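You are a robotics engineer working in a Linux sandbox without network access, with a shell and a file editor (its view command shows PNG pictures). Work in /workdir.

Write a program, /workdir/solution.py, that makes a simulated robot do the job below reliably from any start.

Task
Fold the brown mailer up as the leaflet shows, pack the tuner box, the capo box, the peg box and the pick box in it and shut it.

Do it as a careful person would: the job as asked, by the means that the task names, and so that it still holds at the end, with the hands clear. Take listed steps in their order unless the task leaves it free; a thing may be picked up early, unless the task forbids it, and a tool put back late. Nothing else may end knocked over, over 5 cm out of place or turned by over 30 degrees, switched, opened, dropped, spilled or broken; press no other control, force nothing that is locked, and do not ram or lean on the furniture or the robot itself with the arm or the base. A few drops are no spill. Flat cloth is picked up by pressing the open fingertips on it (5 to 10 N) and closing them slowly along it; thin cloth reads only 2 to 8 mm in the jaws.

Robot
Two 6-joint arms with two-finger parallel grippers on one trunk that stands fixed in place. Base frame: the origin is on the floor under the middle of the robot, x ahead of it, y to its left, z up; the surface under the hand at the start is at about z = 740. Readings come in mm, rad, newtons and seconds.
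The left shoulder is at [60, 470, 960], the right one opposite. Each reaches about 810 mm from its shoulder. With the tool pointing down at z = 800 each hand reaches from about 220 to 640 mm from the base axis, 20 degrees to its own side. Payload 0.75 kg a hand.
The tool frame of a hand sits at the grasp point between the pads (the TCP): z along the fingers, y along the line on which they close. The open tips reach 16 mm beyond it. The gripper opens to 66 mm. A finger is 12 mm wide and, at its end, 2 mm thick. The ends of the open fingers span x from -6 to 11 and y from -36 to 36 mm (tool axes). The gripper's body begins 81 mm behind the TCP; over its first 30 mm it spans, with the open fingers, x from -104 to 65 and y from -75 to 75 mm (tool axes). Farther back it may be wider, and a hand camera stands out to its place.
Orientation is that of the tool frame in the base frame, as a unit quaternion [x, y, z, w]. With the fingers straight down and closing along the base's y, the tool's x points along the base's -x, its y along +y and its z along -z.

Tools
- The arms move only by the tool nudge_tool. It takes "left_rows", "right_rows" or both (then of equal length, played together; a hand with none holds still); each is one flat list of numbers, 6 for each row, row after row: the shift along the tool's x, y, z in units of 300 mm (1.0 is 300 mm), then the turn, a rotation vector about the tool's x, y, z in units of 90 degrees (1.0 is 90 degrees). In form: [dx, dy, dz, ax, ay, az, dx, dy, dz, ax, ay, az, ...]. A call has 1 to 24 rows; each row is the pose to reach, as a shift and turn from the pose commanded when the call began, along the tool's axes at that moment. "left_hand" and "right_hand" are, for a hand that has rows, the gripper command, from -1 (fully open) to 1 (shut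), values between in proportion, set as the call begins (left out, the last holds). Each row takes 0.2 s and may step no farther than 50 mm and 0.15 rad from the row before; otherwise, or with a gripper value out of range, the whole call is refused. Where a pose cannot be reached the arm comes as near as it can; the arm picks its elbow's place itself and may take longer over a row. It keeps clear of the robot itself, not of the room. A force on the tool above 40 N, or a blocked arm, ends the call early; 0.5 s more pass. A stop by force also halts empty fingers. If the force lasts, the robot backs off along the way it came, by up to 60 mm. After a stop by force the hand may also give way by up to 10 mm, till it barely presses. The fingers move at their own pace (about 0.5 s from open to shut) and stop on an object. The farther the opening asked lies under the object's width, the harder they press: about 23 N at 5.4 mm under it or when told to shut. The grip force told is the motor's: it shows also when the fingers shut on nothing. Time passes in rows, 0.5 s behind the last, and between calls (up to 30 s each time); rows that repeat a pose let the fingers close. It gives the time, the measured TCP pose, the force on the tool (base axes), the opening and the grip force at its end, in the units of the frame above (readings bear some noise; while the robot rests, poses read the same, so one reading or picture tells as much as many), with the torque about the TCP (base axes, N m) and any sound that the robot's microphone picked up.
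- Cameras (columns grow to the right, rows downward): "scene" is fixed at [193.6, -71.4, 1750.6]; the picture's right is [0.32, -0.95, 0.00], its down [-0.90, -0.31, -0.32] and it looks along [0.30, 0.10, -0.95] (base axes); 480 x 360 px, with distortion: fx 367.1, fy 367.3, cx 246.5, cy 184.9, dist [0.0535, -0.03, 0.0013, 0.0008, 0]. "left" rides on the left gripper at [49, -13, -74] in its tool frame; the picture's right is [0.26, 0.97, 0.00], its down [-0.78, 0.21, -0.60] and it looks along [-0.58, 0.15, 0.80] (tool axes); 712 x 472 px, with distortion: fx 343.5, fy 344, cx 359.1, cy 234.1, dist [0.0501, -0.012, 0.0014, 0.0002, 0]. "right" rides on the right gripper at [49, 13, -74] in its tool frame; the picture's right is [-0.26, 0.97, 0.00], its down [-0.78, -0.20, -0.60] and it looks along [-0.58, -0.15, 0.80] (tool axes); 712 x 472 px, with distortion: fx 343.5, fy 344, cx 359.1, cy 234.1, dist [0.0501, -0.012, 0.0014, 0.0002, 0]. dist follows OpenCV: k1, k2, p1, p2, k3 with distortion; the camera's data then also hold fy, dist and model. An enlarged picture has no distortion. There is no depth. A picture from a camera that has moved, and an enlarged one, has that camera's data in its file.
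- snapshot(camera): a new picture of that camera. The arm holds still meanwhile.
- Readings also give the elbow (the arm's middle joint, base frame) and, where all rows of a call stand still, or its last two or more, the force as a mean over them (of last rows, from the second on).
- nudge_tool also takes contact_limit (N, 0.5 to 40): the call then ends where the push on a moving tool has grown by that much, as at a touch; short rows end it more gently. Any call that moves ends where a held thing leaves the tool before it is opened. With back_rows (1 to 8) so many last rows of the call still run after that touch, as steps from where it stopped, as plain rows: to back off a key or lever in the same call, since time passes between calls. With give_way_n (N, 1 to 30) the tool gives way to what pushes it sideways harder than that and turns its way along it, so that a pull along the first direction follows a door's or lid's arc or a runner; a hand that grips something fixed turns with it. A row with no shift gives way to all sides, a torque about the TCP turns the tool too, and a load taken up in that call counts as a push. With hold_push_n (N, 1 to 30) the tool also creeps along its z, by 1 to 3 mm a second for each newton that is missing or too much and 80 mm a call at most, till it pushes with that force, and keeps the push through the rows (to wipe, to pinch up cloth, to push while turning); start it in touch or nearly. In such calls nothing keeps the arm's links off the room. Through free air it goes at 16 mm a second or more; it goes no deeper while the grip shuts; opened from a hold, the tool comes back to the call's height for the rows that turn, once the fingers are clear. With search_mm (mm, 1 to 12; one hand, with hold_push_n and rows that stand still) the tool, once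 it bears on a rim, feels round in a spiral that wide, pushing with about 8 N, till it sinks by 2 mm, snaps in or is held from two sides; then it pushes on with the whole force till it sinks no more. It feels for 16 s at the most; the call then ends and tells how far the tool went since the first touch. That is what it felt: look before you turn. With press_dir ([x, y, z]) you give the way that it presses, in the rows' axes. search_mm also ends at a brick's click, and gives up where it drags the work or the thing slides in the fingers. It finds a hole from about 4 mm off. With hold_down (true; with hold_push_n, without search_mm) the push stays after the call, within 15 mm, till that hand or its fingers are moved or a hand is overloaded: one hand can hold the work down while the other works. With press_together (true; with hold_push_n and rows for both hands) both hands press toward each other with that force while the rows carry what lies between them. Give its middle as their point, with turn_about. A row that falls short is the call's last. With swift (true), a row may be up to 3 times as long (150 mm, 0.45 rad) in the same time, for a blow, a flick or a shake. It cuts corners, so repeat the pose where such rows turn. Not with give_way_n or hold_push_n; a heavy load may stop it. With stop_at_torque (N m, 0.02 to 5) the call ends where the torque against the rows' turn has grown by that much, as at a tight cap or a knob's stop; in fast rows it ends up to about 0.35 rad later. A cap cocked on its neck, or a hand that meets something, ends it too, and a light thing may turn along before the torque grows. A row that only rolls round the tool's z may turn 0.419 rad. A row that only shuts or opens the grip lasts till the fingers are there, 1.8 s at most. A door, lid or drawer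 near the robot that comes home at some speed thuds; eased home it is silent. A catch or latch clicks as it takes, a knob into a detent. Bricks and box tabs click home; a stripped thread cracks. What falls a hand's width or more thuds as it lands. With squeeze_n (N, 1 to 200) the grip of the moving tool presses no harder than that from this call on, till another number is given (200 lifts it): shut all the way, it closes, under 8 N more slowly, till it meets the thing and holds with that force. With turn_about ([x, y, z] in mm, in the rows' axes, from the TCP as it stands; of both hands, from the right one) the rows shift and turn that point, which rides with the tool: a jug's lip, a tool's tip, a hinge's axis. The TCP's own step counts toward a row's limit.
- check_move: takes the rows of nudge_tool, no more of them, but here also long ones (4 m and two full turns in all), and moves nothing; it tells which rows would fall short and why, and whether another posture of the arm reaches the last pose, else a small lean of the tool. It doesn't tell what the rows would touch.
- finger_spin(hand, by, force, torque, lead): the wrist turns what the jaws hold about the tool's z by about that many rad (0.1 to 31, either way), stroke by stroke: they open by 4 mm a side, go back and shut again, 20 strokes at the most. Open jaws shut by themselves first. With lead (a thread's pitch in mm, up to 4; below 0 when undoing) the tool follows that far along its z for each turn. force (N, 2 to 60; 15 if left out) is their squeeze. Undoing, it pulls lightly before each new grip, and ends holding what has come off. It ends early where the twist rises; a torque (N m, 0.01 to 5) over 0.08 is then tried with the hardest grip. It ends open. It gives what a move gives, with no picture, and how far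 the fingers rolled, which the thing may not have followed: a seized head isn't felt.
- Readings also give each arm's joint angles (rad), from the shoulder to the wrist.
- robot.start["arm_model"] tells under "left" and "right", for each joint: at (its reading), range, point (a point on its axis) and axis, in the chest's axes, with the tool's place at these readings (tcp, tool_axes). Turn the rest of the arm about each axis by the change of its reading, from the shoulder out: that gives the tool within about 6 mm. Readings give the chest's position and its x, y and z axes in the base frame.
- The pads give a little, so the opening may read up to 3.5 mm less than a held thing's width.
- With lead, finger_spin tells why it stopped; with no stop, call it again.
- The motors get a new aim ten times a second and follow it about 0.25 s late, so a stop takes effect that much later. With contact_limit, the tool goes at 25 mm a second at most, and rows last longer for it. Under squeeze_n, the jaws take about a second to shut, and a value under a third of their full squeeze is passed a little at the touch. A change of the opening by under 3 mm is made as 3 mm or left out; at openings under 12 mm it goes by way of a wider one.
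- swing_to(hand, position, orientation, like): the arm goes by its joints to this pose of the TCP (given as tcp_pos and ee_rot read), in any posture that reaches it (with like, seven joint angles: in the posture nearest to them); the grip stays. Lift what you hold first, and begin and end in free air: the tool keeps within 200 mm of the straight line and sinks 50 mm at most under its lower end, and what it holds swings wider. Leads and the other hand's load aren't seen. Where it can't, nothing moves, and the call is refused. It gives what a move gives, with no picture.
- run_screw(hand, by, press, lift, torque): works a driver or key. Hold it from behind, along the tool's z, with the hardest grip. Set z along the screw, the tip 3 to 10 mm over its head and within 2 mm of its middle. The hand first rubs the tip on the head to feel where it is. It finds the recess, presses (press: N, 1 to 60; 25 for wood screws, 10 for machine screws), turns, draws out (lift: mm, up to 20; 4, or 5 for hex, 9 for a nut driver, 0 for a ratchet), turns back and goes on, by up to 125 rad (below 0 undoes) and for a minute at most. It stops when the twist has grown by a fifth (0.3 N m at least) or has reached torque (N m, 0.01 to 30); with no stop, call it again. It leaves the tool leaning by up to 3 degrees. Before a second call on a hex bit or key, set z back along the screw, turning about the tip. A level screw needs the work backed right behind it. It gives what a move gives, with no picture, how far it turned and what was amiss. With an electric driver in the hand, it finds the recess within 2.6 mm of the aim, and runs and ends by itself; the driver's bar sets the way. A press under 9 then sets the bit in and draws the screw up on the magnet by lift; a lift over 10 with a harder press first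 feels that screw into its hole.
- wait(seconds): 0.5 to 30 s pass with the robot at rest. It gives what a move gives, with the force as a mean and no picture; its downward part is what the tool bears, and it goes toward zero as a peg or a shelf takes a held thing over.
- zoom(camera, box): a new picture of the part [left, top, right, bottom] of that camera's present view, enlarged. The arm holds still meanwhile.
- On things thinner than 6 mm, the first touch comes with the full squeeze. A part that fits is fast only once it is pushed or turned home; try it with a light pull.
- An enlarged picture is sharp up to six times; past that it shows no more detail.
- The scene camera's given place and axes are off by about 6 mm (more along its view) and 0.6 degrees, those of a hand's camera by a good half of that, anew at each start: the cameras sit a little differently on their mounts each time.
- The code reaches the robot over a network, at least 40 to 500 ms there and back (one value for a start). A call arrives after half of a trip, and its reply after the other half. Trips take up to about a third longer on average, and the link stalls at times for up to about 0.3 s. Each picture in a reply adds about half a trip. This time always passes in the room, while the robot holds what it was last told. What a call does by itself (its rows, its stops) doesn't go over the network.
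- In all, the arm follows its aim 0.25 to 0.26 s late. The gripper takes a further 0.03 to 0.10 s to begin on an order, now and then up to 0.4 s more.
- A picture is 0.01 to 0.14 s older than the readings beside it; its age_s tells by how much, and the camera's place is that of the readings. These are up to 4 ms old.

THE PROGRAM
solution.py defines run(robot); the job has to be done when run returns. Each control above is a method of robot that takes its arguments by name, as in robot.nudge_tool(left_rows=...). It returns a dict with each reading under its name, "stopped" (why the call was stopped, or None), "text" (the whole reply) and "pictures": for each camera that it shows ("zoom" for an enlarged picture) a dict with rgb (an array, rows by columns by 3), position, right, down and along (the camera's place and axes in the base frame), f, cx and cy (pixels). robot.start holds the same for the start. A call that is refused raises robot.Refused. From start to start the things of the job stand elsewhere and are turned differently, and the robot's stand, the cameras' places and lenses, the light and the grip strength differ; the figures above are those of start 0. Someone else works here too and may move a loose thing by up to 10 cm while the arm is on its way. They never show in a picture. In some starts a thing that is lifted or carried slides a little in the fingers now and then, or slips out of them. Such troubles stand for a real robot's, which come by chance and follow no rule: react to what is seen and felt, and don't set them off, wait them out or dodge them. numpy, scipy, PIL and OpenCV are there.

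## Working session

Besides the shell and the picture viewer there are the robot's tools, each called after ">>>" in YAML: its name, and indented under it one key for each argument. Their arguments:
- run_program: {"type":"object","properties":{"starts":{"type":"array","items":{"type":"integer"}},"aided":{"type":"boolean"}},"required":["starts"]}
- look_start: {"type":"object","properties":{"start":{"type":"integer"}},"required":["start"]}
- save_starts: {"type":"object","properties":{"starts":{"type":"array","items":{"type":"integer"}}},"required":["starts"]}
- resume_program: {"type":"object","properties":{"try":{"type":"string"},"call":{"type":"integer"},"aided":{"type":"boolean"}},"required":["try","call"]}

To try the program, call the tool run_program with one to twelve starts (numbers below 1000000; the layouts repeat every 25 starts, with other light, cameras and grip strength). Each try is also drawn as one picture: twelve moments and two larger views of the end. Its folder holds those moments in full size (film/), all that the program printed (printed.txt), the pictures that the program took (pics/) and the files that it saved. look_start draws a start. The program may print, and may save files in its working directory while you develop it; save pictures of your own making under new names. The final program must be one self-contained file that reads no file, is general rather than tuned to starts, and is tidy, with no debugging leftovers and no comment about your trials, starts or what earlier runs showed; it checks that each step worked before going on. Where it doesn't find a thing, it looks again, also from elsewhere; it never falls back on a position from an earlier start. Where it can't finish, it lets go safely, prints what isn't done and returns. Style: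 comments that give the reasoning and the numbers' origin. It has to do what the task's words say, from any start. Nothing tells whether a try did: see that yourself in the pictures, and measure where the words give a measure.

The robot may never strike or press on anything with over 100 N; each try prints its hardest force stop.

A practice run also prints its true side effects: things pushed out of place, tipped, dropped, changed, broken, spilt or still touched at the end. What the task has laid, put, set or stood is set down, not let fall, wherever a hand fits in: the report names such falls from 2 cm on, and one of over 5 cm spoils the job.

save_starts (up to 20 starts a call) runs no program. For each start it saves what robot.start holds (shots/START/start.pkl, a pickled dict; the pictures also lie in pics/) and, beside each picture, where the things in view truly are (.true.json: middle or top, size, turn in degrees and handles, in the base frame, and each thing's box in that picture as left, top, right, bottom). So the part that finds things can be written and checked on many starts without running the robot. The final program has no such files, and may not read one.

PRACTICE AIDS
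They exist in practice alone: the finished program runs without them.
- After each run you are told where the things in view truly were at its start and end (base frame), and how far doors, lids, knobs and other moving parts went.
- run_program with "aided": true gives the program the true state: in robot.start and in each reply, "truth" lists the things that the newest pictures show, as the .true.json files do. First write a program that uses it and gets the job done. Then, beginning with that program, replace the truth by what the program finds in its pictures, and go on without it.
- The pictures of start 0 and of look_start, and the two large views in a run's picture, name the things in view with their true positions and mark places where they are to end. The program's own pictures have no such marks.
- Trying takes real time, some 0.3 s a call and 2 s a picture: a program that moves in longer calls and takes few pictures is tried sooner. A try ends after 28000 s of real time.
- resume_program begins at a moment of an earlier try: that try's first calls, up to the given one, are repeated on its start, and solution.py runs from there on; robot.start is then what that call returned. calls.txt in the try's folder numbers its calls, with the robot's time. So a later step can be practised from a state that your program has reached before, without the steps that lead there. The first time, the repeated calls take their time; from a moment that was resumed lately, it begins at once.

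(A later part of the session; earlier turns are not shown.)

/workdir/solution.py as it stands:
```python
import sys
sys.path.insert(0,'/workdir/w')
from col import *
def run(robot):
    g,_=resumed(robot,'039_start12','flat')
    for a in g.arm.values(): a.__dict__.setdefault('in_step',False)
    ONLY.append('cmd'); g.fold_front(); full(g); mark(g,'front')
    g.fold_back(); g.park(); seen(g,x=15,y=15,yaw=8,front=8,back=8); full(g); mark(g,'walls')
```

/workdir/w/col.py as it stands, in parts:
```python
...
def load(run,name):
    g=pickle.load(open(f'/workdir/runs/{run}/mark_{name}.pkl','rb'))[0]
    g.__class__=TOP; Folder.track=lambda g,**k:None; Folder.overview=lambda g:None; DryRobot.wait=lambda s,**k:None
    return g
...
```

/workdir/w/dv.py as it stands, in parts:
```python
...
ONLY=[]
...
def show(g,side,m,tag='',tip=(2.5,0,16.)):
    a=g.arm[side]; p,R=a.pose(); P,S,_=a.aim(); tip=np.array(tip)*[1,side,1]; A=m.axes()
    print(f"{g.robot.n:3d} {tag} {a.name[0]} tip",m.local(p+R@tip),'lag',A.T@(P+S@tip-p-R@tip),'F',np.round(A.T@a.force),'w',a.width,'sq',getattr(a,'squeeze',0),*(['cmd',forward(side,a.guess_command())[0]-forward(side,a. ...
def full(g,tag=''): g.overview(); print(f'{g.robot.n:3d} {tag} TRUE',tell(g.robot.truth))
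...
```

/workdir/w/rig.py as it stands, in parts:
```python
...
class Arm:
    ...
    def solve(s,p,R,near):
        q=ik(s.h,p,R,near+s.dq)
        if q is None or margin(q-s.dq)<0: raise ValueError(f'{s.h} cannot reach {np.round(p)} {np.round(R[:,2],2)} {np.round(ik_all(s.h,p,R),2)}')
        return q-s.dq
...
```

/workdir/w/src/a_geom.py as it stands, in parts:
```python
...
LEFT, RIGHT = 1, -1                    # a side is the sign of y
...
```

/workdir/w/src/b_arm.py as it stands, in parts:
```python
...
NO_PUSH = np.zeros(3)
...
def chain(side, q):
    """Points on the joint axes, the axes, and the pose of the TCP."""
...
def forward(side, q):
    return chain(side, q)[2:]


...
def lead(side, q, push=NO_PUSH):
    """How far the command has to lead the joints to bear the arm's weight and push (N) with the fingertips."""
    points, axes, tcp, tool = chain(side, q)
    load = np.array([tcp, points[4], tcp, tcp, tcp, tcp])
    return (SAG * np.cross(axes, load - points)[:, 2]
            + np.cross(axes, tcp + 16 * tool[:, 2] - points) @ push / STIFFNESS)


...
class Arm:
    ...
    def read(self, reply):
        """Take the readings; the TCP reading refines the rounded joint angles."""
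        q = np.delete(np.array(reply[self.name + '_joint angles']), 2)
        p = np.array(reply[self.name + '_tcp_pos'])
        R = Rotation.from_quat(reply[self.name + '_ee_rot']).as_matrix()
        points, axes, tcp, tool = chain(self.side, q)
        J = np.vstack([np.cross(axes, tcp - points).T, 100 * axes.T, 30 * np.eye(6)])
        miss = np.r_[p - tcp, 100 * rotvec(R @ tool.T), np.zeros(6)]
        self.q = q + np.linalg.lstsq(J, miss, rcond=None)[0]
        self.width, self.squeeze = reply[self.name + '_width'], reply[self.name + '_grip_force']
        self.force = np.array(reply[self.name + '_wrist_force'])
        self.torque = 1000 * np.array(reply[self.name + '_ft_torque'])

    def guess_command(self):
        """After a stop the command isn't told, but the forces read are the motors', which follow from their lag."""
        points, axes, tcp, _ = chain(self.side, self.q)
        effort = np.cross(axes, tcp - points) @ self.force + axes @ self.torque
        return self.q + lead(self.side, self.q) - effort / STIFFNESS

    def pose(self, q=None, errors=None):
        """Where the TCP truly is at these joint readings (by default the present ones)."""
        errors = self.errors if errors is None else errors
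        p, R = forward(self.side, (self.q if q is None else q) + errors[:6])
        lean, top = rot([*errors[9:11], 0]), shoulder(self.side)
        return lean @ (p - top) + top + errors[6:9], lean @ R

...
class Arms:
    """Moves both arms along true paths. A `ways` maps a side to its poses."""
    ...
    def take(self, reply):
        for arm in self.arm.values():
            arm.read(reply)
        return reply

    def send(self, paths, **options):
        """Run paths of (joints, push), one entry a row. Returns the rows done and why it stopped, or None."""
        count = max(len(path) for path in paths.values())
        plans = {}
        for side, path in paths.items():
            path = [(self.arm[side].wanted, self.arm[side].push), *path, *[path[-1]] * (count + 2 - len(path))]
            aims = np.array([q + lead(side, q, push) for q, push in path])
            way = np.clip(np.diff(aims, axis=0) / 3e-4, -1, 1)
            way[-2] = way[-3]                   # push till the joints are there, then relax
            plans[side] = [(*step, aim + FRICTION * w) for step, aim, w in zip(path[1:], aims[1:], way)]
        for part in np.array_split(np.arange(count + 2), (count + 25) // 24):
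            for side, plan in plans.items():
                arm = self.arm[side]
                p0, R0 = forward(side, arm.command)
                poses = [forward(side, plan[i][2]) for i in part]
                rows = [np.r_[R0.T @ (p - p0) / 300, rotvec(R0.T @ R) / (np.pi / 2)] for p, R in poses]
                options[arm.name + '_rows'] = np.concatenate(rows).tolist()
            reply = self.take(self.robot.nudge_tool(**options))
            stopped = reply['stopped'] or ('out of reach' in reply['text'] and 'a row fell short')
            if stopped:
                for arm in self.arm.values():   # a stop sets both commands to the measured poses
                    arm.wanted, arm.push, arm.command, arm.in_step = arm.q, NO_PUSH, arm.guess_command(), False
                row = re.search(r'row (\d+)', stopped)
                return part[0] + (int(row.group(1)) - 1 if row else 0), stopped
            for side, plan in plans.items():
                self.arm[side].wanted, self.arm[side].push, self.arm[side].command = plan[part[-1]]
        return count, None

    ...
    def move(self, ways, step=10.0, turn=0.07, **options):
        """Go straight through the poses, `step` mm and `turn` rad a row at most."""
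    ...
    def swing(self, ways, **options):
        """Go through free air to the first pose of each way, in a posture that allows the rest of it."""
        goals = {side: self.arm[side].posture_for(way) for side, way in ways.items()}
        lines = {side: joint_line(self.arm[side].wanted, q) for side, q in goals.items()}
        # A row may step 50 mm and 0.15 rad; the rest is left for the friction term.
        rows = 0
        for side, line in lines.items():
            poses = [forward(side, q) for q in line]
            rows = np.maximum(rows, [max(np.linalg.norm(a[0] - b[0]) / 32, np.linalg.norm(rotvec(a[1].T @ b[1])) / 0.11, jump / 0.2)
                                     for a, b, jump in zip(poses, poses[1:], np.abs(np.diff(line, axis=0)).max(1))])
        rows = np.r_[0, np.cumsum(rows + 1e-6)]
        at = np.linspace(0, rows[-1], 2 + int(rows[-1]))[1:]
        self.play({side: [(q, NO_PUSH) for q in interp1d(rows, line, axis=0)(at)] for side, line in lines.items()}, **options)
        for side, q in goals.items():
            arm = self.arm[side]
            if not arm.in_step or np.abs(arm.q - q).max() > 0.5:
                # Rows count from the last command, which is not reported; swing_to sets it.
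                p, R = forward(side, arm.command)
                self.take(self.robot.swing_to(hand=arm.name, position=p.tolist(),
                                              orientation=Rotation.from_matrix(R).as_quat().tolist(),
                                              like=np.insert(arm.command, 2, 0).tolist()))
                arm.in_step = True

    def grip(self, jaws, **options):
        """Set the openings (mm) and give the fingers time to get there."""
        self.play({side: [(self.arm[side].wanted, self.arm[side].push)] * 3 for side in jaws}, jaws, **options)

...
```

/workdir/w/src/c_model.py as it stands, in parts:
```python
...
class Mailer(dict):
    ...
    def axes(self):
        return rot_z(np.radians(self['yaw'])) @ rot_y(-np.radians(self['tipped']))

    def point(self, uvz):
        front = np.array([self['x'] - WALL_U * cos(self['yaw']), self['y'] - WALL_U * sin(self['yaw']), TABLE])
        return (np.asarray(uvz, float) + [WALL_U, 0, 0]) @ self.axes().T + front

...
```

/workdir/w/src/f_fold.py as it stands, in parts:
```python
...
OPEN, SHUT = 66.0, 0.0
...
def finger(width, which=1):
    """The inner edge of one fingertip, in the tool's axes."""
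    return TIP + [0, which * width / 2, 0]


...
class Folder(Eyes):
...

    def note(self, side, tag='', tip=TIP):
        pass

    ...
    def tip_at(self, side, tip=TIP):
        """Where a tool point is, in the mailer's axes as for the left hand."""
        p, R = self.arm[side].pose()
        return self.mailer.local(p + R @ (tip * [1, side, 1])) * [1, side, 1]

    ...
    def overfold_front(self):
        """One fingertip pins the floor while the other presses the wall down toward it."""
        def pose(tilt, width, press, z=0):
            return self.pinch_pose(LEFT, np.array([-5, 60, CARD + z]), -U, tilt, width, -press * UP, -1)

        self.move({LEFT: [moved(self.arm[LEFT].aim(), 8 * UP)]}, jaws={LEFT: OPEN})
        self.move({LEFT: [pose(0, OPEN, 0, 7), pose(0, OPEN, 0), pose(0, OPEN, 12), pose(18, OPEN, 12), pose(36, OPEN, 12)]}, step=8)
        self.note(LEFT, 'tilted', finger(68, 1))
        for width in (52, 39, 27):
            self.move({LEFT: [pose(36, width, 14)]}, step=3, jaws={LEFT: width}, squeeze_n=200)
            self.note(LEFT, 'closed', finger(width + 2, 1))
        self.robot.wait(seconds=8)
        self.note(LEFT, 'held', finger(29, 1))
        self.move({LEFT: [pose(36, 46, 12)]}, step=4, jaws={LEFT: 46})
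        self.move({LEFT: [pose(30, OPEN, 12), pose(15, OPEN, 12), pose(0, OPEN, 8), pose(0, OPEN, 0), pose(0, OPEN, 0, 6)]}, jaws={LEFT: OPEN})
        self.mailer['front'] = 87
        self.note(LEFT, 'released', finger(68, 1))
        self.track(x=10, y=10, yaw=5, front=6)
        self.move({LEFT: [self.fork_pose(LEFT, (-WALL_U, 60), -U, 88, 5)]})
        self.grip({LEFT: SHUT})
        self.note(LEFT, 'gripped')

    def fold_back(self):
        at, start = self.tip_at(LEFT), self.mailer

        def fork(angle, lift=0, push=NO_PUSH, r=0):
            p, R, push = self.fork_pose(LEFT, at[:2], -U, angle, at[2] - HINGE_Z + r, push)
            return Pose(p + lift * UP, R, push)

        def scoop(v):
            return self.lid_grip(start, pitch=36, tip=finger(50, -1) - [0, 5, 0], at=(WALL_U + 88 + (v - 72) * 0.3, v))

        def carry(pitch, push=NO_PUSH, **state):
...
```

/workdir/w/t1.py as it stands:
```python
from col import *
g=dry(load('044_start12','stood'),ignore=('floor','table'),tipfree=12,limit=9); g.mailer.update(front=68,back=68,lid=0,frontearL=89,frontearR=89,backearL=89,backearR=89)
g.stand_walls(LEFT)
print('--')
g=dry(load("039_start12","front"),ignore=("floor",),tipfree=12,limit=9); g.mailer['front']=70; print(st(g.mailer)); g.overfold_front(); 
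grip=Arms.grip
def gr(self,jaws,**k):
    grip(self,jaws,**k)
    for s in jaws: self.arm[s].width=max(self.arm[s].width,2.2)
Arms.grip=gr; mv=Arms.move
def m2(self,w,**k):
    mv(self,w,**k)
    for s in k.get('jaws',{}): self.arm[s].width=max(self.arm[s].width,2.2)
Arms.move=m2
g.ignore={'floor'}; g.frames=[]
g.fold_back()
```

```bash
cd /workdir/w; python - <<'E'
s=open('src/b_arm.py').read()
i=s.index("        self.torque = 1000"); j=s.index("    def pose(self, q=None")
s=s[:i]+"\n"+s[j:]
s=s.replace('''                for arm in self.arm.values():   # a stop sets both commands to the measured poses
                    arm.wanted, arm.push, arm.command, arm.in_step = arm.q, NO_PUSH, arm.guess_command(), False
''','''                for arm in self.arm.values():   # a stop drops the commands of both arms
                    arm.wanted, arm.push, arm.command = arm.q, NO_PUSH, arm.q + lead(arm.side, arm.q)
                for arm in self.arm.values():
                    self.synchronise(arm)
''')
i=s.index("                # Rows count from the last command"); j=s.index("    def grip(self")
s=s[:i]+"                self.synchronise(arm)\n\n"+s[j:]
s=s.replace('''    def send(self''','''    def synchronise(self, arm):
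        """Rows count from the last command, which is never reported; swing_to sets it outright."""
        p, R = forward(arm.side, arm.command)
        try:
            self.take(self.robot.swing_to(hand=arm.name, position=p.tolist(), orientation=Rotation.from_matrix(R).as_quat().tolist(),
                                          like=np.insert(arm.command, 2, 0).tolist()))
            arm.in_step = True
        except self.robot.Refused:
            arm.in_step = False

    def send(self''')
open('src/b_arm.py','w').write(s)
s=open('src/f_fold.py').read()
i=s.index("        self.move({LEFT: [pose(0, OPEN, 0, 7)"); j=s.index("        self.mailer['front'] = 87")
s=s[:i]+'''        self.move({LEFT: [pose(0, OPEN, 0, 7), pose(0, OPEN, 0), pose(0, OPEN, 10), pose(18, OPEN, 10), pose(36, OPEN, 10)]}, step=8)
        self.note(LEFT, 'tilted', finger(68, 1))
        for width in (52, 39, 29):
            self.move({LEFT: [pose(36, width, 10)]}, step=3, jaws={LEFT: width}, squeeze_n=200)
            self.note(LEFT, 'closed', finger(width + 2, 1))
        tilt = 36
        for _ in range(3):
            u, _, z = self.tip_at(LEFT, finger(self.arm[LEFT].width + 2, -1))
            short = 145 - np.degrees(np.arctan2(z - CARD, -WALL_U - u))
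            print('short', short)
            if short < 2:
                break
            width, tilt = width - 3.5, tilt - np.clip(short - 5, -3, 3)
            self.move({LEFT: [pose(tilt, width, 11)]}, step=3, jaws={LEFT: width})
            self.note(LEFT, 'more', finger(width + 2, 1))
        self.robot.wait(seconds=8)
        self.note(LEFT, 'held', finger(width + 2, 1))
        self.move({LEFT: [pose(36, 46, 8)]}, step=4, jaws={LEFT: 46})
        self.move({LEFT: [pose(30, OPEN, 8), pose(15, OPEN, 8), pose(0, OPEN, 6), pose(0, OPEN, 0), pose(0, OPEN, 0, 6)]}, jaws={LEFT: OPEN})
'''+s[j:]
s=s.replace("        at, start = self.tip_at(LEFT), self.mailer\n","""        self.shift((self.tip_at(LEFT)[0] + WALL_U) * U)
        at, start = self.tip_at(LEFT), self.mailer
""")
s=s.replace("    def note(self",'''    def shift(self, by):
        """The mailer has been dragged this far along its own axes."""
        x, y, _ = self.mailer.point(by)
        self.mailer = self.mailer.but(x=x, y=y)

    def note(self''')
open('src/f_fold.py','w').write(s)
s=open('dv.py').read()
s=s.replace("*(['cmd',forward(side,a.guess_command())[0]-forward(side,a.command)[0]] if 'cmd' in ONLY else []),","")
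s+='''
LOG=[]
def logging():
    send=Arms.send; take=Arms.take
    def t(self,reply): self._reply=reply; return take(self,reply)
    def f(self,paths,**o):
        r=send(self,paths,**o); R=self.__dict__.pop('_reply')
        if not r[1]:
            for s in paths:
                a=self.arm[s]; LOG.append((s,a.command,a.q,a.wanted,a.push,a.force,1000*np.array(R[a.name+'_ft_torque'])))
            pickle.dump(LOG,open('log.pkl','wb'))
        return r
    Arms.send=f; Arms.take=t
_mark=mark
def mark(g,name,**e): g.__dict__.pop('_reply',None); _mark(g,name,**e)
'''
open('dv.py','w').write(s)
E
sed -i "s/ONLY.append('cmd');/logging();/" ../solution.py; python t1.py >/dev/null
```

```text
(no output)
```

>>> resume_program:
  try: "runs/039_start12"
  call: 62
  aided: true

```text
start 12: the program ran to its end; ended at 358 s after 72 calls; force stops 1, the hardest at 40 N; side effects: none; picture: runs/048_start12/film.png
truly, at the start (base frame, mm): brown mailer middle [364.0, 46.0, 741.0], turned -64.0 degrees; tuner box middle [396.0, 298.0, 750.0], turned -52.0 degrees; brown mailer inside top [368.0, 48.0, 743.0], turned -64.0 degrees; capo box middle [679.0, 251.0, 749.0], turned -105.0 degrees; peg box middle [641.0, -289.0, 750.0], turned -62.0 degrees; pick box middle [402.0, -353.0, 749.0], turned -76.0 degrees; brown mailer right front ear middle [339.0, -92.0, 741.0], turned to -0.0 degrees (shut 90.0, open 0.0); brown mailer right inner wall middle [444.0, -120.0, 741.0], turned to 0.0 degrees (shut 90.0, open 0.0); brown mailer right wall top middle [431.0, -92.0, 741.0], turned to 0.0 degrees (shut 90.0, open 0.0); brown mailer right outer wall middle [417.0, -64.0, 741.0], turned to -0.0 degrees (shut 90.0, open 0.0); brown mailer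 right back ear middle [488.0, -21.0, 741.0], turned to 0.0 degrees (shut 90.0, open 0.0); brown mailer left outer wall middle [311.0, 156.0, 741.0], turned to -0.0 degrees (shut 90.0, open 0.0); brown mailer left wall top middle [297.0, 185.0, 741.0], turned to 0.0 degrees (shut 90.0, open 0.0); brown mailer front wall middle [289.0, 10.0, 741.0], turned to 0.0 degrees (shut 90.0, open 0.0); brown mailer left back ear middle [389.0, 185.0, 741.0], turned to 0.0 degrees (shut 90.0, open 0.0); brown mailer left front ear middle [240.0, 114.0, 741.0], turned to -0.0 degrees (shut 90.0, open 0.0)
truly, at the end (base frame, mm): brown mailer middle [359.0, 16.0, 741.0], turned -88.0 degrees; tuner box middle [396.0, 298.0, 750.0], turned -52.0 degrees; brown mailer inside top [363.0, 16.0, 743.0], turned -88.0 degrees; capo box middle [679.0, 251.0, 749.0], turned -105.0 degrees; peg box middle [641.0, -289.0, 750.0], turned -62.0 degrees; pick box middle [402.0, -353.0, 749.0], turned -76.0 degrees; brown mailer left inner wall middle [353.0, 201.0, 742.0], turned to -0.1 degrees (shut 90.0, open 0.0); brown mailer left lid wing middle [419.0, 121.0, 853.0], turned to 0.5 degrees (shut 90.0, open 0.0); brown mailer left wall top middle [354.0, 170.0, 742.0], turned to 0.3 degrees (shut 90.0, open 0.0); brown mailer left front ear middle [294.0, 128.0, 768.0], turned to -5.9 degrees (shut 90.0, open 0.0); brown mailer right inner wall middle [364.0, -169.0, 742.0], turned to -0.0 degrees (shut 90.0, open 0.0); brown mailer left outer wall middle [355.0, 138.0, 742.0], turned to 0.0 degrees (shut 90.0, open 0.0); brown mailer left back ear middle [417.0, 132.0, 768.0], turned to -10.8 degrees (shut 90.0, open 0.0); brown mailer right lid wing middle [426.0, -85.0, 853.0],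 turned to -1.4 degrees (shut 90.0, open 0.0); brown mailer right wall top middle [363.0, -138.0, 742.0], turned to 0.0 degrees (shut 90.0, open 0.0); brown mailer right front ear middle [302.0, -100.0, 768.0], turned to -5.9 degrees (shut 90.0, open 0.0)
truly, parts that move: brown mailer right front ear turns from 90 (shut) to 0 (open) degrees: -0 at the start, -19.5 to -0 on the way, -5.9 at the end; brown mailer right inner wall turns from 90 (shut) to 0 (open) degrees: 0 at the start, -0.1 to 0 on the way, -0 at the end; brown mailer right wall top turns from 90 (shut) to 0 (open) degrees: 0 at the start, 0 to 0.2 on the way, 0 at the end; brown mailer right outer wall turns from 90 (shut) to 0 (open) degrees: -0 at the start, -0 to 0.6 on the way, 0.4 at the end; brown mailer right back ear turns from 90 (shut) to 0 (open) degrees: 0 at the start, -24.5 to 0.1 on the way, -10.8 at the end; brown mailer left outer wall turns from 90 (shut) to 0 (open) degrees: -0 at the start, -0 to 1.8 on the way, 0 at the end; brown mailer left wall top turns from 90 (shut) to 0 (open) degrees: 0 at the start, 0 to 0.6 on the way, 0.3 at the end; brown mailer front wall turns from 90 (shut) to 0 (open) degrees: 0 at the start, 0 to 143.3 on the way, 84.4 at the end
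g [1.9 0.6 5.6] F [-0.  1. -8.] w 51.0 sq 0.8 back=35 front=85 fEL=-6 fER=-6 lid=4 outL=1 wingR=1 @364,33,-10 z744 tilt2
113 break l tip [12.9 -8.1  5.5] lag [ 2.1 -1.9 -2.5] F [-4.  4. 17.] w 0.0 sq 16.6 back=44 front=85 fEL=-6 fER=-6 lid=5 wingR=1 @364,33,-10
113 break r tip [120.8 -69.6  65. ] lag [-5.2  1.4  1. ] F [ 1.  0. -4.] w 51.0 sq 1.5 back=44 front=85 fEL=-6 fER=-6 lid=5 wingR=1 @364,33,-10
114 gripped r tip [109.1 -71.3  77.4] lag [-4.4 -0.7 -3. ] F [-0.  1.  1.] w 2.1 sq 21.1 back=54 front=85 fEL=-6 fER=-6 lid=3 wingR=1 @363,32,-11
115 up r tip [ 95.1 -73.4  84.8] lag [-3.8  1.4 -2.9] F [7. 1. 1.] w 2.2 sq 21.4 back=62 front=84 fEL=-6 fER=-6 lid=5 wingR=1 @363,31,-12
116 up r tip [ 78.7 -72.9  90.6] lag [-1.9  0.9 -3.8] F [5. 0. 5.] w 2.4 sq 20.9 back=73 front=84 fEL=-6 fER=-6 lid=5 wingR=1 @363,31,-12
117 up r tip [ 61.  -72.   93.6] lag [ 0.6 -0.  -4.3] F [ 3. -1. 10.] w 2.5 sq 21.2 back=84 front=84 fER=-6 lid=5 wingR=1 @363,31,-12
118 up r tip [ 41.3 -70.9  92.8] lag [ 5.  -1.1 -3.7] F [ 0. -2. 14.] w 2.7 sq 20.7 back=97 front=84 fER=-6 lid=3 @363,31,-12
121 alone r tip [ 42.9 -70.5  93. ] lag [ 3.4 -1.5 -4. ] F [-1. -3. 15.] w 2.5 sq 21.2 back=96 front=84 fER=-6 lid=3 @362,31,-12
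122 drag r tip [ 21.6 -67.6  89.7] lag [ 9.7 -4.4 -3.6] F [-3. -4. 16.] w 2.4 sq 21.3 back=106 front=84 fER=-6 lid=3 @355,28,-7
123 drag r tip [ -1.  -63.3  76.1] lag [17.9 -8.7  4.5] F [-1.  1.  6.] w 3.2 sq 20.7 back=128 front=84 fER=-6 lid=-8 wingR=-3 @358,27,-3
124 drag r tip [-12.2 -65.1  66.6] lag [15.9 -6.9  6.1] F [0. 3. 5.] w 3.4 sq 21.2 back=137 bER=-3 front=84 fER=-6 lid=-6 wingR=-4 @356,20,2
125 drag r tip [-18.6 -65.9  59.6] lag [10.8 -6.1  3. ] F [1. 5. 6.] w 3.5 sq 21.5 back=140 bER=-8 front=84 fER=-6 wingR=-4 @355,20,3
126 drag r tip [-24.5 -66.4  51.3] lag [ 7.1 -5.6 -0.6] F [3. 2. 9.] w 3.8 sq 20.9 back=144 bER=-17 front=84 fER=-6 lid=6 wingR=-6 @355,20,3
127 drag r tip [-24.5 -66.4  51.3] lag [ 7.1 -5.6 -0.6] F [3. 2. 9.] w 3.8 sq 20.9 back=145 bER=-18 front=84 fER=-6 lid=5 wingR=-6 @355,20,3
129 back r tip [ 58.5 -69.   93. ] lag [ 1.7 -3.  -3.6] F [-3. -0.  3.] w 2.0 sq 20.8 back=88 bER=-11 front=84 fER=-6 wingR=-1 @359,16,2
131 off r tip [  63.3 -140.8  119.1] lag [0.6 1.3 3. ] F [ 1.  1. -2.] w 30.0 sq 0.0 back=86 bER=-11 front=84 fER=-6 wingR=-1 @359,16,2
133  SEEN x=355.3 y=20.8 yaw=2.5 front=86 back=85 agree 388 0.71 | TRUE bEL=-11 fEL=-6 fER=-6 wingR=-1 @359,16,2
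134  TRUE bEL=-11 fEL=-6 fER=-6 wingR=-1 @359,16,2
== mark walls call 134
```

```bash
cd /workdir; head -27 runs/048_start12/printed.txt | cut -c1-170; cd w; cat > t2.py <<'E'
from col import *
np.set_printoptions(precision=3)
L=pickle.load(open('/workdir/runs/048_start12/log.pkl','rb'))
E=[];D=[];S=[]
for s,c,q,w,push,F,T in L:
    pts,ax,tcp,tool=chain(s,q)
    E.append(-(np.cross(ax,tcp-pts)@F+ax@T)); D.append(c-q); S.append(lead(s,q))
E,D,S=map(np.array,(E,D,S))
for j in range(6):
    A=np.c_[E[:,j],S[:,j]] if abs(S[:,j]).max()>0 else E[:,j:j+1]
    x=np.linalg.lstsq(A,D[:,j],rcond=None)[0]
    print(j,'K',1/x[0]/1e3,'was',STIFFNESS[j]/1e3,'sag',x[1:], 'res',np.std(D[:,j]-A@x),'of',np.std(D[:,j]),'Emax',abs(E[:,j]).max())
for j in (1,2,4):
    o=np.argsort(E[:,j]); print(j,[(int(E[i,j]),round(1000*(D[i,j]-S[i,j]))) for i in o[::4]])
E
python t2.py
```

```text
 64 down l tip [-85.8  61.6   2.2] lag [ 1.5 -1.6 -0.7] F [-1. -0. 22.] w 65.1 sq 0.1  @359,38,-8
 66 pinched l tip [-82.9  61.7   2.2] lag [-1.4 -1.7 -0.6] F [-0.  1. 20.] w 58.0 sq 8.0  @358,38,-8
 68 up l tip [-69.   61.6  25.6] lag [-1.4 -1.6  1.7] F [-14.   6.  27.] w 55.9 sq 8.1 front=54 @360,37,-8
 71 level l tip [-84.7  60.6   2.2] lag [-1.1 -0.6 -0.6] F [ 4. -4. 17.] w 63.6 sq 0.0 front=24 @361,37,-8
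 73 pinched l tip [-81.1  62.9   2.2] lag [-4.7 -2.9 -0.6] F [ 5. -4. 17.] w 48.6 sq 7.9 front=24 @358,38,-7
 75 up l tip [-66.4  63.6  22.4] lag [-1.3 -3.6  1.1] F [-17.   9.  29.] w 46.9 sq 9.1 front=80 @361,36,-7
 78 level l tip [-80.5  62.8   2.4] lag [-0.8 -2.8 -0.7] F [ 1. -0. 19.] w 55.2 sq 0.1 front=47 @357,35,-8
 80 pinched l tip [-72.   64.6   3.5] lag [-9.3 -4.6 -1.8] F [ 6. -1. 16.] w 2.5 sq 13.0 front=84 @343,39,-7
 81 shut l tip [-66.8  61.    3.4] lag [11.4 -1.  -0.5] F [-9.  6. 24.] w 2.1 sq 20.7 front=87 @347,34,-8
 82 fork l tip [-63.7  61.3   4.3] lag [ 0.6 -0.3  0.5] F [-9.  6. 15.] w 2.0 sq 21.3 front=130 @348,34,-8
 83 forked l tip [-68.2  62.7   5. ] lag [ 0.8 -1.8  1.4] F [-1.  2.  1.] w 2.0 sq 20.9 front=82 @346,37,-8
 86 tilted l tip [-6.  63.6  2.9] lag [ 1.  -3.6  0.1] F [-6.  2. 18.] w 63.0 sq 0.0 front=97 @346,36,-8
 87 closed l tip [-7.2 63.2  2.6] lag [ 2.2 -3.2  0.4] F [ 0. -3. 20.] w 48.4 sq 0.1 front=110 @347,36,-8
 88 closed l tip [-8.5 63.   3.1] lag [ 3.5 -3.  -0.1] F [-12.   8.  21.] w 36.3 sq 0.0 front=122 @348,35,-8
 89 closed l tip [-9.4 62.6  3.5] lag [ 4.4 -2.6 -0.5] F [-10.   6.  20.] w 28.7 sq 0.0 front=135 fEL=-2 fER=-2 @349,34,-8
short 6.32511055869486
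 90 more l tip [-9.3 61.9  4.4] lag [ 4.3 -1.9 -1.4] F [-4.  1. 21.] w 27.0 sq 2.5 front=139 fEL=-8 fER=-8 @350,34,-8
short 2.0559454385524987
 91 more l tip [-9.8 61.6  4.5] lag [ 4.8 -1.6 -1.5] F [-14.   8.  25.] w 24.9 sq 6.8 front=142 fEL=-16 fER=-16 @350,33,-8
short -1.4463743500161002
 92 held l tip [-9.8 61.6  4.5] lag [ 4.8 -1.6 -1.5] F [-14.   8.  25.] w 24.9 sq 6.8 front=143 fEL=-20 fER=-20 @351,33,-8
  !! call 93 STOP stopped in row 2 (left hand): the force on the tool passed its limit at 40 N (the readings are from after the stop); the commanded pose is now the measu
 97 released l tip [-2.9 60.3  8.7] lag [-2.1 -0.3  0.3] F [ 4. -5. -2.] w 65.9 sq 0.2 front=85 fEL=-6 fER=-6 @360,30,-9
100 gripped l tip [-56.2  59.4   5.6] lag [0.5 0.6 0.9] F [-0. -1. -0.] w 2.0 sq 20.6 front=87 fEL=-6 fER=-6 @359,30,-9
101  TRUE front=87 fEL=-6 fER=-6 @359,30,-9
== mark front call 101
102 lifted l tip [-55.7  59.9  64. ] lag [ 0.3 -0.5  1.6] F [-1.  1. -2.] w 2.0 sq 21.2 back=1 front=80 fEL=-6 fER=-6 @358,31,-9 z789 tilt11
0 K 90.10252400692991 was 65.0 sag [] res 0.004164391462457575 of 0.012026685668444479 Emax 3181.084388052477
1 K 248.10180649902236 was 200.0 sag [1.047] res 0.0035652684682681663 of 0.015624031094809839 Emax 9241.509722656285
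2 K 391.58867332425916 was 190.0 sag [0.733] res 0.004178546565704648 of 0.006821850174855597 Emax 6120.712996612391
3 K 81.19651080206526 was 15.0 sag [0.242] res 0.0039040830466582125 of 0.009219623290655492 Emax 2181.1868210731686
4 K 181.13165013258146 was 45.0 sag [-0.314] res 0.004043926260935511 of 0.010098733229901374 Emax 6346.995473734697
5 K 12.93508433235262 was 10.0 sag [] res 0.003674680935615952 of 0.006617363895267223 Emax 177.09416325816454
1 [(-4034, -21), (-886, -5), (-347, -1), (-61, 3), (111, -4), (318, 5), (788, -1), (3349, 10), (4357, 18), (5444, 18), (6900, 21), (7192, 30), (7439, 30), (7923, 28), (8180, 31), (8310, 36), (9153, 41)]
2 [(-1718, -1), (-908, -1), (-754, -2), (-401, 1), (-123, 4), (82, 2), (550, 4), (1154, 2), (1696, -1), (1837, 11), (2144, 5), (2648, 5), (2869, 7), (3517, 11), (3788, 12), (4445, 17), (6002, -1)]
4 [(-6346, -37), (-3874, -27), (-2319, -19), (-1839, -10), (-1588, -14), (-767, -8), (-588, -4), (-301, 1), (-118, 0), (41, -4), (224, 4), (333, -4), (579, 0), (696, 1), (851, 5), (917, -1), (1321, 5)]
```

```bash
cd /workdir/w; cat > t2.py <<'E'
from col import *
np.set_printoptions(precision=1)
L=pickle.load(open('/workdir/runs/048_start12/log.pkl','rb'))
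for k,(s,c,q,w,push,F,T) in enumerate(L[:30]):
    pts,ax,tcp,tool=chain(s,q)
    J=np.vstack([np.cross(ax,tcp-pts).T,ax.T])
    d=c-q-lead(s,q)
    W=np.linalg.solve(J.T,-STIFFNESS*d)
    print(k,s,'push',push,'F',F,'T',T,'| mrad',1000*d,'| Fk',W[:3],'Tk',np.round(W[3:]))
E
python t2.py | awk 'NR<=8 || (NR>=18 && NR<=30)'
```

```text
0 1 push [0. 0. 0.] F [-2.   1.7  1. ] T [230.  80. -10.] | mrad [-3.4  4.1 -8.3  0.8 -2.8 -2.4] | Fk [-5.   7.5  0.8] Tk [-1363.  -966.     8.]
1 1 push [  0.   0. -13.] F [-1.  -0.1 22. ] T [ 290. -410.    0.] | mrad [-0.5 31.1 11.6  1.7 -3.4 -2.5] | Fk [-1.9  2.9 15.4] Tk [-283. -226.   22.]
2 1 push [  0.   0. -13.] F [-0.6  0.8 19.6] T [-20.  30.  20.] | mrad [ 3.5 30.7 12.   6.8  4.2  0.3] | Fk [-1.4  3.4 14.3] Tk [-637. -364.  -18.]
3 1 push [  0.   0. -13.] F [-0.1  1.  19.5] T [70. 20.  0.] | mrad [ 3.5 30.7 12.   6.8  4.2  0.3] | Fk [-1.4  3.4 14.3] Tk [-637. -364.  -18.]
4 1 push [  3.   -0.4 -13. ] F [-13.6   7.5  26.8] T [-170. -290.   60.] | mrad [-37.1  41.3   2.3 -31.3 -30.2   4. ] | Fk [-20.3  14.7  19.5] Tk [-1947. -4208.  1482.]
5 1 push [  0.    0.  -10.4] F [-5.8  4.1 14.9] T [-160. -370.  200.] | mrad [ -6.6  28.1   4.4 -13.6 -10.   -6.8] | Fk [-6.6  6.5 12.6] Tk [-1097. -1743.   493.]
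6 1 push [  0.    0.  -10.4] F [ 2.6 -3.2 15.7] T [360. 640.  10.] | mrad [ 2.9 21.5 16.7  2.3 -4.2 -2.5] | Fk [ 3.  -4.4 10.7] Tk [1176.  717.   47.]
7 1 push [  0.   0. -13.] F [ 3.6 -4.4 16.9] T [190. 530. -20.] | mrad [ 2.8 27.5 18.6  2.3 -2.6 -2.4] | Fk [ 2.4 -3.4 13.5] Tk [931. 580.  41.]
17 1 push [ 0.  0. -8.] F [-8.2  7.1 15.3] T [ -80. -370.   20.] | mrad [-13.2  26.8  -0.7 -16.9 -13.    0.8] | Fk [-14.8  12.6  13. ] Tk [-1840. -3309.  1478.]
18 1 push [ 0.  0. -3.] F [-0.4  1.6  1.2] T [ 20. -30.  50.] | mrad [ 2.2  4.8  1.  -1.6  0.2  1.4] | Fk [-0.3  1.2  2.3] Tk [-251.   60.  -51.]
19 1 push [0. 0. 0.] F [ 2.5 -5.8 -3.2] T [160. 120.  70.] | mrad [ 0.5 -8.8 -1.1  1.6  5.  -3.1] | Fk [ 1.3 -2.1 -4.8] Tk [185. -45.  59.]
20 1 push [  0.   0. -10.] F [-5.4  2.8 17.8] T [210. -40.   0.] | mrad [-12.5  30.6  -1.2 -12.3 -19.2 -13.5] | Fk [-15.1  13.5  13.6] Tk [-1984. -3234.  1226.]
21 1 push [  0.   0. -10.] F [-0.3 -2.5 19.6] T [290. 110. -60.] | mrad [-14.5  27.2   3.6 -11.4 -26.5 -12.4] | Fk [-8.2  6.4 12.5] Tk [ -617. -1738.   412.]
22 1 push [  0.   0. -10.] F [-10.6   9.2  21.4] T [  30. -280.   60.] | mrad [-15.5  29.9  -0.6 -13.3 -27.1 -10.9] | Fk [-14.3  12.3  14. ] Tk [-1629. -2866.   982.]
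23 1 push [  0.   0. -10.] F [-9.1  7.6 20.1] T [  40. -170.   10.] | mrad [-16.5  31.8  -3.5 -14.7 -27.3  -6.7] | Fk [-19.   16.8  15.1] Tk [-2418. -3733.  1394.]
24 1 push [  0.   0. -11.] F [-3.4  1.  20.7] T [ 330.  560. -160.] | mrad [-16.8  35.9  -2.3 -19.3 -28.5  -0.6] | Fk [-19.4  17.4  16.6] Tk [-2606. -3875.  1374.]
25 1 push [  0.   0. -11.] F [-12.6   9.8  24.7] T [200. -70. -60.] | mrad [-20.3  34.3   1.9 -17.8 -35.   -7.5] | Fk [-14.6  12.   16.1] Tk [-1456. -2861.   849.]
26 1 push [ 0.   0.  -6.8] F [  9.  -10.4  10.5] T [ 80.  90. -60.] | mrad [ -7.5  25.3  -1.3 -14.8   3.9   1.4] | Fk [-16.1  14.4   9.9] Tk [-2727. -3768.  1617.]
27 1 push [0. 0. 0.] F [ 3.7 -5.5 -1.7] T [ 70. 140.  40.] | mrad [ 3.1 -3.4  5.1  1.6 -0.4 -3.6] | Fk [ 3.9 -5.1 -1.4] Tk [1063.  741.   13.]
28 1 push [0. 0. 0.] F [ 1.8 -2.6 -1.6] T [-70. -20.  10.] | mrad [-1.5 -3.8  4.4  0.3 -1.   0.6] | Fk [ 3.1 -5.1 -1.6] Tk [1033.  622.    6.]
29 1 push [0. 0. 0.] F [-0.4 -0.6 -0.5] T [-180. -240.  -40.] | mrad [-0.4 -4.1  4.2 -3.8 -3.7  4.7] | Fk [ 3.5 -5.2 -1.4] Tk [1099.  884.  -48.]
```

```bash
cd /workdir; ls; wc -l w/src/*.py w/*.py; cat solution.py
```

```text
pics
runs
shots
solution.py
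start0
w
   67 w/src/a_geom.py
  294 w/src/b_arm.py
   93 w/src/c_model.py
  213 w/src/d_see.py
  140 w/src/e_look.py
  236 w/src/f_fold.py
  187 w/src/g_sides.py
   41 w/base.py
  119 w/col.py
   45 w/dev.py
  106 w/dv.py
   68 w/flat.py
   31 w/kin.py
   14 w/mo.py
   49 w/model.py
   13 w/mont.py
  116 w/rig.py
   16 w/t1.py
    9 w/t2.py
   11 w/tb.py
   26 w/top.py
 1894 total
import sys
sys.path.insert(0,'/workdir/w')
from col import *
def run(robot):
    g,_=resumed(robot,'039_start12','flat')
    for a in g.arm.values(): a.__dict__.setdefault('in_step',False)
    logging(); g.fold_front(); full(g); mark(g,'front')
    g.fold_back(); g.park(); seen(g,x=15,y=15,yaw=8,front=8,back=8); full(g); mark(g,'walls')
```

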